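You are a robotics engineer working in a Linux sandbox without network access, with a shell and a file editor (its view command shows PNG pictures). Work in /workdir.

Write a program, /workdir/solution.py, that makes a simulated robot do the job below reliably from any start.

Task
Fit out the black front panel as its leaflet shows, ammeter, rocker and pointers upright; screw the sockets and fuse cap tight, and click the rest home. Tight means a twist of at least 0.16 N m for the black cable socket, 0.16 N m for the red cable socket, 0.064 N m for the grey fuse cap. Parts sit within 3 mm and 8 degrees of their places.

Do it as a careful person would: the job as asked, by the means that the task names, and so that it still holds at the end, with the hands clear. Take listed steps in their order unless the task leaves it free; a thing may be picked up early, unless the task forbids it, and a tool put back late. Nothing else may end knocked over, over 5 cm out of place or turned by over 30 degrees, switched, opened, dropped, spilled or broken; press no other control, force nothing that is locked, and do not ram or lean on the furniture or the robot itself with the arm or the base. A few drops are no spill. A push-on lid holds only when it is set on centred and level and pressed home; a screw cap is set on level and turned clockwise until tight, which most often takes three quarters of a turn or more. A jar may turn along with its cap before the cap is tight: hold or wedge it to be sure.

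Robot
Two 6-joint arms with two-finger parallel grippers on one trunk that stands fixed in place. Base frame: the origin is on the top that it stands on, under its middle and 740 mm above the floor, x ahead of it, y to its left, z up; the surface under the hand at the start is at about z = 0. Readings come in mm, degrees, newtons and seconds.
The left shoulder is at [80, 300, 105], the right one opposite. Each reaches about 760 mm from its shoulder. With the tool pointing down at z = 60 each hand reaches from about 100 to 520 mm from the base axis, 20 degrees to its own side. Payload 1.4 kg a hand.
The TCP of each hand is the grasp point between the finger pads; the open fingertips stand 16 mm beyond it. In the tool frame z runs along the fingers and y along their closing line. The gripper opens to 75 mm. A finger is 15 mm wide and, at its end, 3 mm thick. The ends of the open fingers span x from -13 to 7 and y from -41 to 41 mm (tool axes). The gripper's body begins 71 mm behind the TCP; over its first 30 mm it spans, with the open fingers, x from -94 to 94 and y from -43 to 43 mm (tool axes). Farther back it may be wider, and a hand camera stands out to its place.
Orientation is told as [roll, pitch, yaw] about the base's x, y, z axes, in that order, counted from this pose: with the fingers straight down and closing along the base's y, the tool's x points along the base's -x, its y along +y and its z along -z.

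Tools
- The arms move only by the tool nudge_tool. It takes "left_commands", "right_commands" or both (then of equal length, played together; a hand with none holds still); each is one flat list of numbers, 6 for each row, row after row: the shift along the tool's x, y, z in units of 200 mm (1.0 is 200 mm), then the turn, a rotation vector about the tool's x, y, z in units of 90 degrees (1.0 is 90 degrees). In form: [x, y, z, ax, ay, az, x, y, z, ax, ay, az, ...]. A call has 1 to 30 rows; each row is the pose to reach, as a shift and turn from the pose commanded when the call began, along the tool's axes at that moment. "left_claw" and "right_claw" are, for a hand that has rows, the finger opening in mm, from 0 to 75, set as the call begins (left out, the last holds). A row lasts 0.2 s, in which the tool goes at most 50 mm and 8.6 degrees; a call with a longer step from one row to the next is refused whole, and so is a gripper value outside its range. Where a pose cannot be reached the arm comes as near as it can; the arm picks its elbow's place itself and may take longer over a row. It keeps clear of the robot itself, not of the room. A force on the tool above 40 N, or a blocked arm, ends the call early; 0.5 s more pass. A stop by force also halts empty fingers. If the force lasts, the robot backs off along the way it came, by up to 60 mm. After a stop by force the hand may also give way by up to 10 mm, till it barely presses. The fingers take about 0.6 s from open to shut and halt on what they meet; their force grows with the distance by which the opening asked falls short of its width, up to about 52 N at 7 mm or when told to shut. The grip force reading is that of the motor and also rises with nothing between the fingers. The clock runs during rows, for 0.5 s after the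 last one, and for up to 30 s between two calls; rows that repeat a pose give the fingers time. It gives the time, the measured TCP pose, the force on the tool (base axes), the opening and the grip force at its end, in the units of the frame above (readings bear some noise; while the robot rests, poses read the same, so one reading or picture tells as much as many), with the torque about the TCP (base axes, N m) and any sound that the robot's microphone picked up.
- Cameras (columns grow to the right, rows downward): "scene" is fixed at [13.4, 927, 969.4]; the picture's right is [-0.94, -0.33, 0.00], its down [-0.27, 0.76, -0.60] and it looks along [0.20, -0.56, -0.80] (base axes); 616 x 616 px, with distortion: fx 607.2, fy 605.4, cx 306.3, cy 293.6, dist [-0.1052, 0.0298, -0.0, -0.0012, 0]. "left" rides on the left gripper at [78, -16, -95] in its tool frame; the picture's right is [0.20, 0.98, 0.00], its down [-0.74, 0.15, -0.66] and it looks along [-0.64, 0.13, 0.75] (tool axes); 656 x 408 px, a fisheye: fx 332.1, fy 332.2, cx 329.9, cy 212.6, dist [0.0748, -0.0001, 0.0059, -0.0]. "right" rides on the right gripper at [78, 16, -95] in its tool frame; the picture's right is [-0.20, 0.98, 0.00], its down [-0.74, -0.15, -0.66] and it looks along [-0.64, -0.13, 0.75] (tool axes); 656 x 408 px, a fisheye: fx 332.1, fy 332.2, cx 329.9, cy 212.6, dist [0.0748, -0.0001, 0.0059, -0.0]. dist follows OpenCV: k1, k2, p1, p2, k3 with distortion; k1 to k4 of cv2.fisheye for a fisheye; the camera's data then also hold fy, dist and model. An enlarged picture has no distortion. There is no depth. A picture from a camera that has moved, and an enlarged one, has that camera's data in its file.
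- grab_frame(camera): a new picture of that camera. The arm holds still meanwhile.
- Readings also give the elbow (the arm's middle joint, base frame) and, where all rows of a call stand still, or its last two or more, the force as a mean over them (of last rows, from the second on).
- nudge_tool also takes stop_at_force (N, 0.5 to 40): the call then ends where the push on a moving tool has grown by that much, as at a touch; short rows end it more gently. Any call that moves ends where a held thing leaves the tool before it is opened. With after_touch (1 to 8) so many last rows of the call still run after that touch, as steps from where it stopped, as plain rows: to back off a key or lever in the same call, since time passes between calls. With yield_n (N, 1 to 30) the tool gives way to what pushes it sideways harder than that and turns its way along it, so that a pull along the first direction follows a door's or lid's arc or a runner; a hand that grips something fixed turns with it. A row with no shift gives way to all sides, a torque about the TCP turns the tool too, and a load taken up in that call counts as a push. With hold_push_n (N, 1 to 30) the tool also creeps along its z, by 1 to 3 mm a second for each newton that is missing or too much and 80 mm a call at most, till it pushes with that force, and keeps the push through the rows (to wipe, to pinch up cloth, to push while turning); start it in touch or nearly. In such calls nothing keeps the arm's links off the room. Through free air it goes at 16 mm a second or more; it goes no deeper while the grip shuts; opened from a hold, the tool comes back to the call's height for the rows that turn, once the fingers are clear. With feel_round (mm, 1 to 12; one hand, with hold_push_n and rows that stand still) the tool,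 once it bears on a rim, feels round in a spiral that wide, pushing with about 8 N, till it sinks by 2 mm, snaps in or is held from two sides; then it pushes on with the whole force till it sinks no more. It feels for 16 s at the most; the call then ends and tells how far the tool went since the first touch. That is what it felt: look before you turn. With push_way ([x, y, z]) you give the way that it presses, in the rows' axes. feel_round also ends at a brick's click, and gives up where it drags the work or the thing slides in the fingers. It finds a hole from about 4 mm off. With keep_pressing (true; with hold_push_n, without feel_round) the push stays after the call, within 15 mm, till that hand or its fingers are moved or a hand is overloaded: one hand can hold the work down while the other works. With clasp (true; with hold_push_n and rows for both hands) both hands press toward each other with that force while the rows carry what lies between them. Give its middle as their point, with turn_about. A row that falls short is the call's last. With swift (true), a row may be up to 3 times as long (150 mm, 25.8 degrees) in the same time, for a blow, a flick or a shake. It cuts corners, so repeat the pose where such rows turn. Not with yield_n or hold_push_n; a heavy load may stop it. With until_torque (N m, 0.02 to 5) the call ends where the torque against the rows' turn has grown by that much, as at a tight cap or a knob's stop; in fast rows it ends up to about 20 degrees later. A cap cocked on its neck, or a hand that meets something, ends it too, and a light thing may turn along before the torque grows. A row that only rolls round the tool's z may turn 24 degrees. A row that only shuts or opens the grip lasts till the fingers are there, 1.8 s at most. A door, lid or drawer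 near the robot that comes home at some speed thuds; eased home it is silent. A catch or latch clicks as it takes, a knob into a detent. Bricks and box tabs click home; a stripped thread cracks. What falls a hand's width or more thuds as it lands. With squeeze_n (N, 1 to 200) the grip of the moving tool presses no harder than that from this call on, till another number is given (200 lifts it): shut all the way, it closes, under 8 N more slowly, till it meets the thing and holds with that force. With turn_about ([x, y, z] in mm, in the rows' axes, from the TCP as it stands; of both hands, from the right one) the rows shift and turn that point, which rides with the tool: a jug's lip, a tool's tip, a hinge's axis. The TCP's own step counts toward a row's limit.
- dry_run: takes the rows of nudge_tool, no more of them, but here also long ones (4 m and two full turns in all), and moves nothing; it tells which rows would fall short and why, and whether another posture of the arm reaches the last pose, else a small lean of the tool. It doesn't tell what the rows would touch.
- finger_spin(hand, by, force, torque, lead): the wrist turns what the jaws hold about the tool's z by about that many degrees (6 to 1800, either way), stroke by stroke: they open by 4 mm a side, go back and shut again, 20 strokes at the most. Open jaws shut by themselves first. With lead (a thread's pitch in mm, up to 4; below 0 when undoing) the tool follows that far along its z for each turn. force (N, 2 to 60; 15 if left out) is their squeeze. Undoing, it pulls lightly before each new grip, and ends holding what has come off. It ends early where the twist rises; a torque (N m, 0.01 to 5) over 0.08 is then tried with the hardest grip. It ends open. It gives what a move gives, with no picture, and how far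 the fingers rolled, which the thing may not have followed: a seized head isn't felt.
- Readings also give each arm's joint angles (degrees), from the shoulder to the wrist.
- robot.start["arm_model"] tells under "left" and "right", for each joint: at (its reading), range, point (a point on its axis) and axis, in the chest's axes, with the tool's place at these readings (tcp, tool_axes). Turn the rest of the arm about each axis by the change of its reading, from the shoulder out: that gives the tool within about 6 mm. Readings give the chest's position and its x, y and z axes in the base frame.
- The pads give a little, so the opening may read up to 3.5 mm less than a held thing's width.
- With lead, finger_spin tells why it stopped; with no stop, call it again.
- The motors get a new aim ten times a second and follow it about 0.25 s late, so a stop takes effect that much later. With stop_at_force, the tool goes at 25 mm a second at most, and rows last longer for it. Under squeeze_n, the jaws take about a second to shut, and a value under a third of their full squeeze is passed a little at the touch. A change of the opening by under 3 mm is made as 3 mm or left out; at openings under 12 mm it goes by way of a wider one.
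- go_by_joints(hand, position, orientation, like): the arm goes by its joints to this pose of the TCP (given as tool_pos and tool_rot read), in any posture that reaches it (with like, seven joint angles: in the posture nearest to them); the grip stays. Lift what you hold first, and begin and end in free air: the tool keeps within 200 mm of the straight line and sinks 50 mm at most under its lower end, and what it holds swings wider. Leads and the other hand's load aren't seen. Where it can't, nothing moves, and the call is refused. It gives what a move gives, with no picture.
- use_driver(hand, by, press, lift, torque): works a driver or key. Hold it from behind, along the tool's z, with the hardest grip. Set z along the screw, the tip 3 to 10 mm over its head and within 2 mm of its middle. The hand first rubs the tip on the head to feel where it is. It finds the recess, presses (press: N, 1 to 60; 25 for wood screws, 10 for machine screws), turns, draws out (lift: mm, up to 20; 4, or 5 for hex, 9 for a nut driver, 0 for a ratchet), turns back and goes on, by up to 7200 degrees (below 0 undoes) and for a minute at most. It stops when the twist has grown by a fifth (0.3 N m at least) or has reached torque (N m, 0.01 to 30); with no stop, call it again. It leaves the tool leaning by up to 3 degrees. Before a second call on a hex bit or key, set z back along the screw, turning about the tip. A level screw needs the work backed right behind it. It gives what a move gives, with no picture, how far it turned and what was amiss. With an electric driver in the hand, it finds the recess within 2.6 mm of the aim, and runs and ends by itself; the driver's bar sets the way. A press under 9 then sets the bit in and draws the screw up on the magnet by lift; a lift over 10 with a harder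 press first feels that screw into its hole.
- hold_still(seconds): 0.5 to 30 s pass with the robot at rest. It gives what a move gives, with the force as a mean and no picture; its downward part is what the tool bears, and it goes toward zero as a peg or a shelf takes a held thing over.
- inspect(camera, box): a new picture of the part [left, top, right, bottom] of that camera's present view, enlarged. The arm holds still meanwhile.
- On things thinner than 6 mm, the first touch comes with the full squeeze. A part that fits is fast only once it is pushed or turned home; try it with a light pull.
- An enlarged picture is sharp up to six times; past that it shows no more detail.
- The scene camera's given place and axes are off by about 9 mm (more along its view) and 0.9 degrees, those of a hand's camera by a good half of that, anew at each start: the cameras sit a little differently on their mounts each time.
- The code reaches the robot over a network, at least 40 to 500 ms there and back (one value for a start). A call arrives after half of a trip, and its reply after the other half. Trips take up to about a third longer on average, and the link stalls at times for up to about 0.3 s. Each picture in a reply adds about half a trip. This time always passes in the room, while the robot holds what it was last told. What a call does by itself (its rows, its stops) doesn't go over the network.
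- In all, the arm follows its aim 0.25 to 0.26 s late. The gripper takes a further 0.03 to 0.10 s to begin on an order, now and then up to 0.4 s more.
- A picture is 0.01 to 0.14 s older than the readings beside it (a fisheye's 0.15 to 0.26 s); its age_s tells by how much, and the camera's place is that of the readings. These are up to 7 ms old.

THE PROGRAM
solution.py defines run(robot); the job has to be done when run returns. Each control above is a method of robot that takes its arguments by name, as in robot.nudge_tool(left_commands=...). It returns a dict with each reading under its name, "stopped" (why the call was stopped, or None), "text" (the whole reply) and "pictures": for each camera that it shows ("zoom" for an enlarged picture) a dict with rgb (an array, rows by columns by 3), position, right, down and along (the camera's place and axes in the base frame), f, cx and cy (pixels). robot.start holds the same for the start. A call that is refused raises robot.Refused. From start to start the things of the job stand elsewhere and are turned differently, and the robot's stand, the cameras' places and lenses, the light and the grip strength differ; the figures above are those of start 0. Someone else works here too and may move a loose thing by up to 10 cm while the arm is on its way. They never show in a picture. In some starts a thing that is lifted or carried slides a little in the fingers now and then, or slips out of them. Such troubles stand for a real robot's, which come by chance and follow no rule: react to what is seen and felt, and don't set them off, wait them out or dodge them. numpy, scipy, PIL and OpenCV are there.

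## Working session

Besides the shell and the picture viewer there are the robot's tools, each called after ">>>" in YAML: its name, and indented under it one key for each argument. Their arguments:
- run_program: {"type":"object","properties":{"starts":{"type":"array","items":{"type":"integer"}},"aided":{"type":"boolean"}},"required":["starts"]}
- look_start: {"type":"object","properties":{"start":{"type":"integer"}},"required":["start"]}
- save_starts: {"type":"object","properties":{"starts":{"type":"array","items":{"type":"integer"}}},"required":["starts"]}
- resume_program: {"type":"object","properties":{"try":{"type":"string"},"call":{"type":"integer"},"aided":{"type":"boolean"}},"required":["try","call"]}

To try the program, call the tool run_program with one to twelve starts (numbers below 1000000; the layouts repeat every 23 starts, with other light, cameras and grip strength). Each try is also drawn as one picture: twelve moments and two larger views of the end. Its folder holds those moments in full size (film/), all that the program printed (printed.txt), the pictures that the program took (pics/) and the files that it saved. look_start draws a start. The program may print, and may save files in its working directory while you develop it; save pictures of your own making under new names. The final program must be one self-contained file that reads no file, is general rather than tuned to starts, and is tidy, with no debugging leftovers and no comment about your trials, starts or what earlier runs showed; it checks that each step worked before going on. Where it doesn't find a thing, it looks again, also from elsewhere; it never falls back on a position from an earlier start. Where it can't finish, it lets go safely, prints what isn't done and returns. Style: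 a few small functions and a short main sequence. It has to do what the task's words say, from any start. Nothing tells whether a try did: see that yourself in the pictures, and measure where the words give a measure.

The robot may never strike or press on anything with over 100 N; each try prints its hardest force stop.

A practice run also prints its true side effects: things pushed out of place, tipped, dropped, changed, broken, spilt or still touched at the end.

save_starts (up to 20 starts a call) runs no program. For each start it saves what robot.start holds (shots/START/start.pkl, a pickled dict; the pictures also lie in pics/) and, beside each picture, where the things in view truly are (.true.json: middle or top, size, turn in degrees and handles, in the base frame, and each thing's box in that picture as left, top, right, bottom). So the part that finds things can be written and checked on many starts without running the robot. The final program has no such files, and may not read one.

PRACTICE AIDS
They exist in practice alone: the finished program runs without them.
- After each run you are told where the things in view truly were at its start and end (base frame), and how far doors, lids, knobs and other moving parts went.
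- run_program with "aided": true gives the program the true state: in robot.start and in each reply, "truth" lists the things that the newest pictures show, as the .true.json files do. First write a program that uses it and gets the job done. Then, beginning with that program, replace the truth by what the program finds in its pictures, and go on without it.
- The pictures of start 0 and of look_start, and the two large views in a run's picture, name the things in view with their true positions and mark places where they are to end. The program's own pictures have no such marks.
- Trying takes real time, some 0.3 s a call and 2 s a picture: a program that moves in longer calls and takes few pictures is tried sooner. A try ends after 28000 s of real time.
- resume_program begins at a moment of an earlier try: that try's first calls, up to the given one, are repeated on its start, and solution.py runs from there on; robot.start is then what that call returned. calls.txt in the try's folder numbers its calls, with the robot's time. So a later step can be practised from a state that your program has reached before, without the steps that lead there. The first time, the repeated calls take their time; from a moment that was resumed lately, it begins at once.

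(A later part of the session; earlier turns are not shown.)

View /workdir/runs/043_start274/film.png

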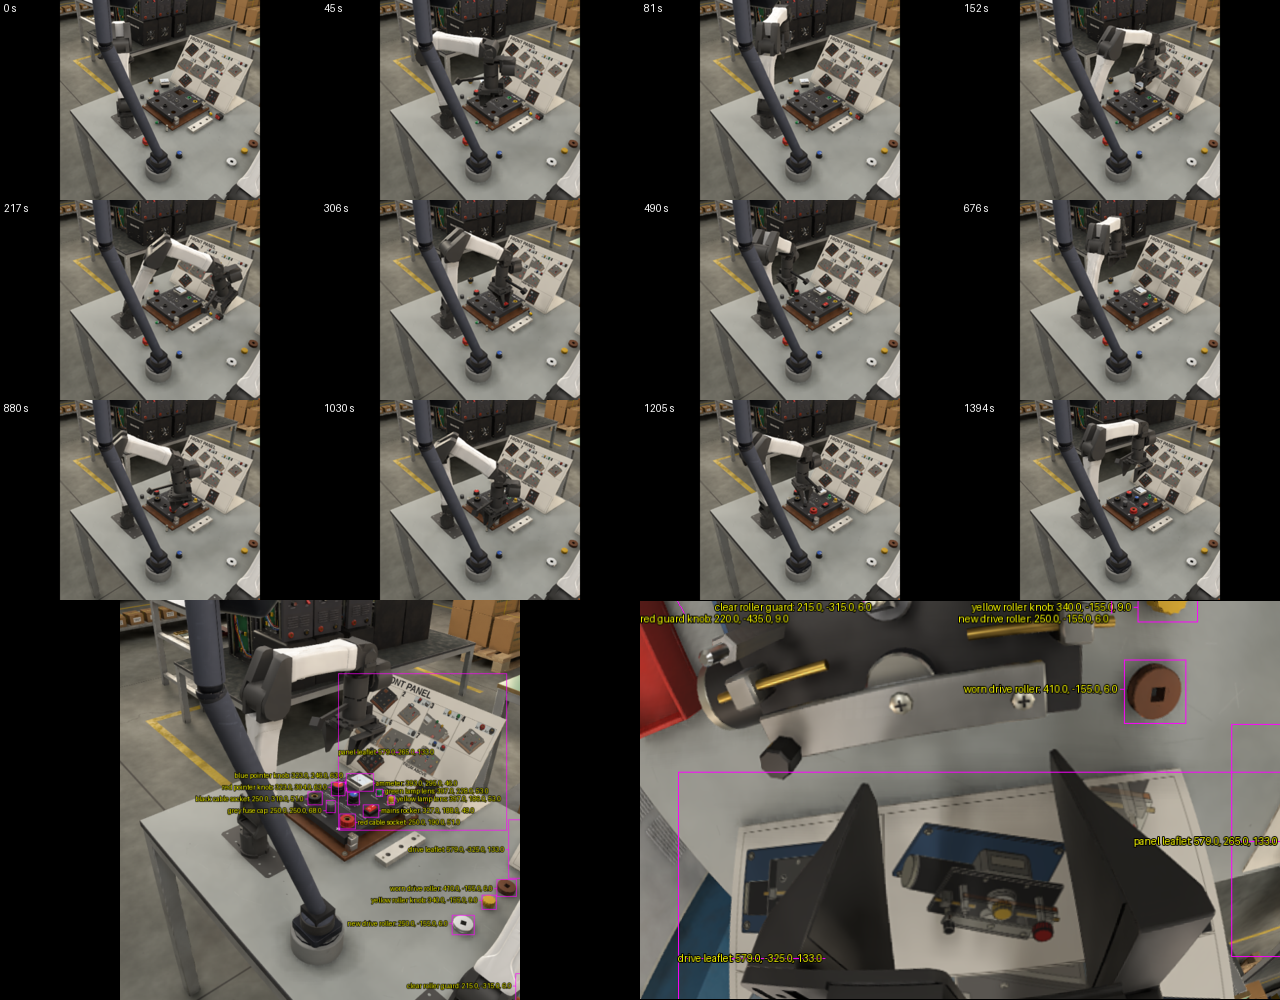

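View /workdir/runs/043_start329/film.png

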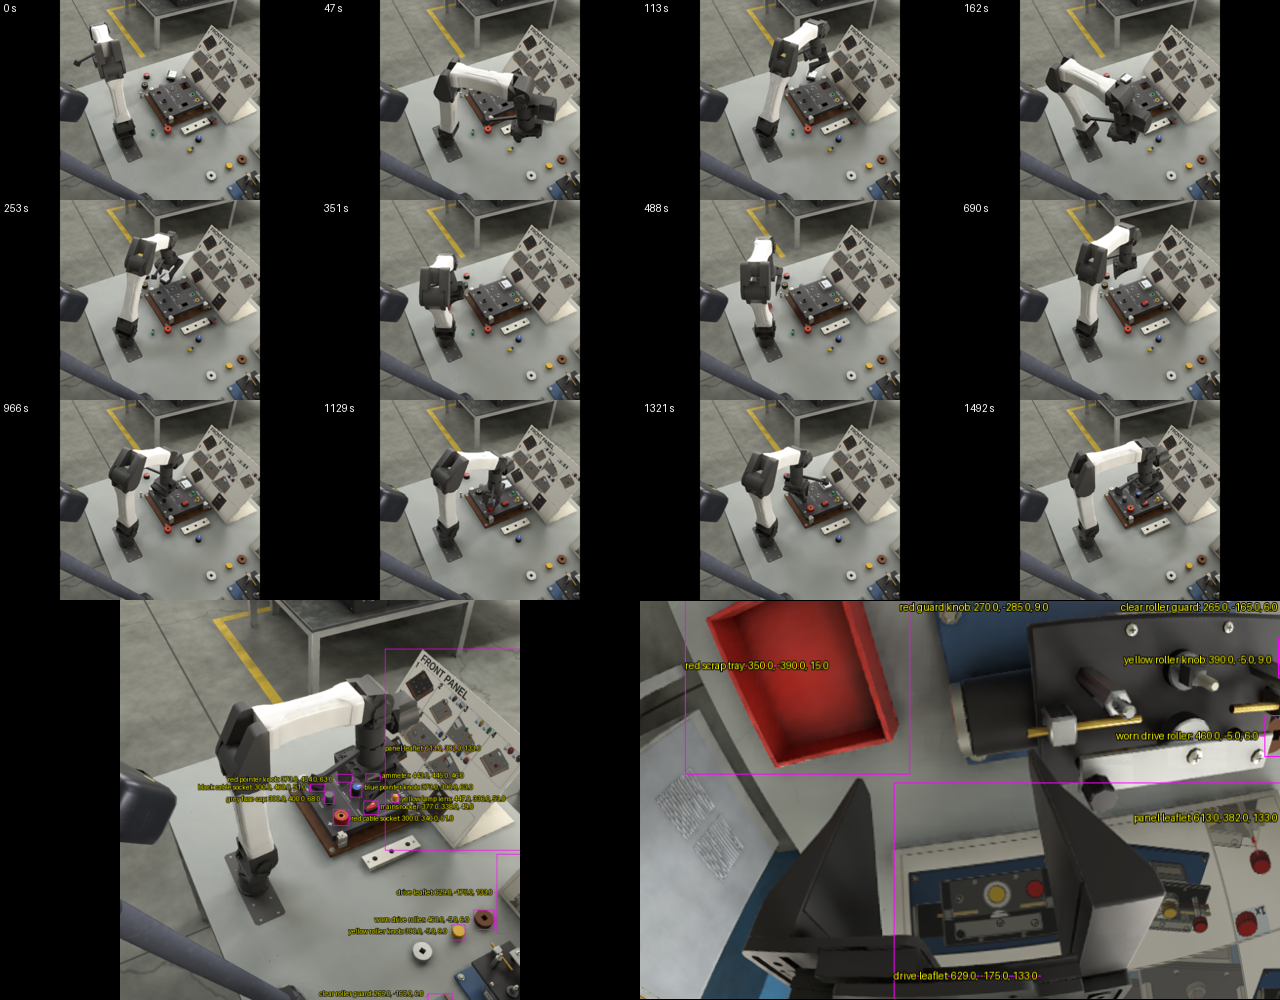

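```bash
cd /workdir; cmp solution.py runs/043_start274/solution.py && echo "same as run"; grep -nE "open\(|np\.load|imread|imwrite|pickle|truth|note\(|show\(" solution.py; sed -n 1,22p solution.py
```

```text
same as run
"""Fits out the front panel with the left arm and its hand camera.

The arm's errors are calibrated on the panel, and the parts are found by matching their shapes.
Each part is then taken, measured in the fingers, regripped if it lies askew, set into its seat,
and pressed till it clicks or screwed till it is tight.
"""

import re
from contextlib import suppress
from dataclasses import dataclass
from functools import partial
from itertools import groupby, islice, product

import cv2
import numpy as np
from numpy.linalg import inv, norm
from scipy.ndimage import gaussian_filter1d, grey_opening
from scipy.optimize import least_squares
from scipy.spatial import ConvexHull
from scipy.spatial.transform import Rotation

# ---------------------------------------------------------------- poses (4x4, mm, degrees)
```

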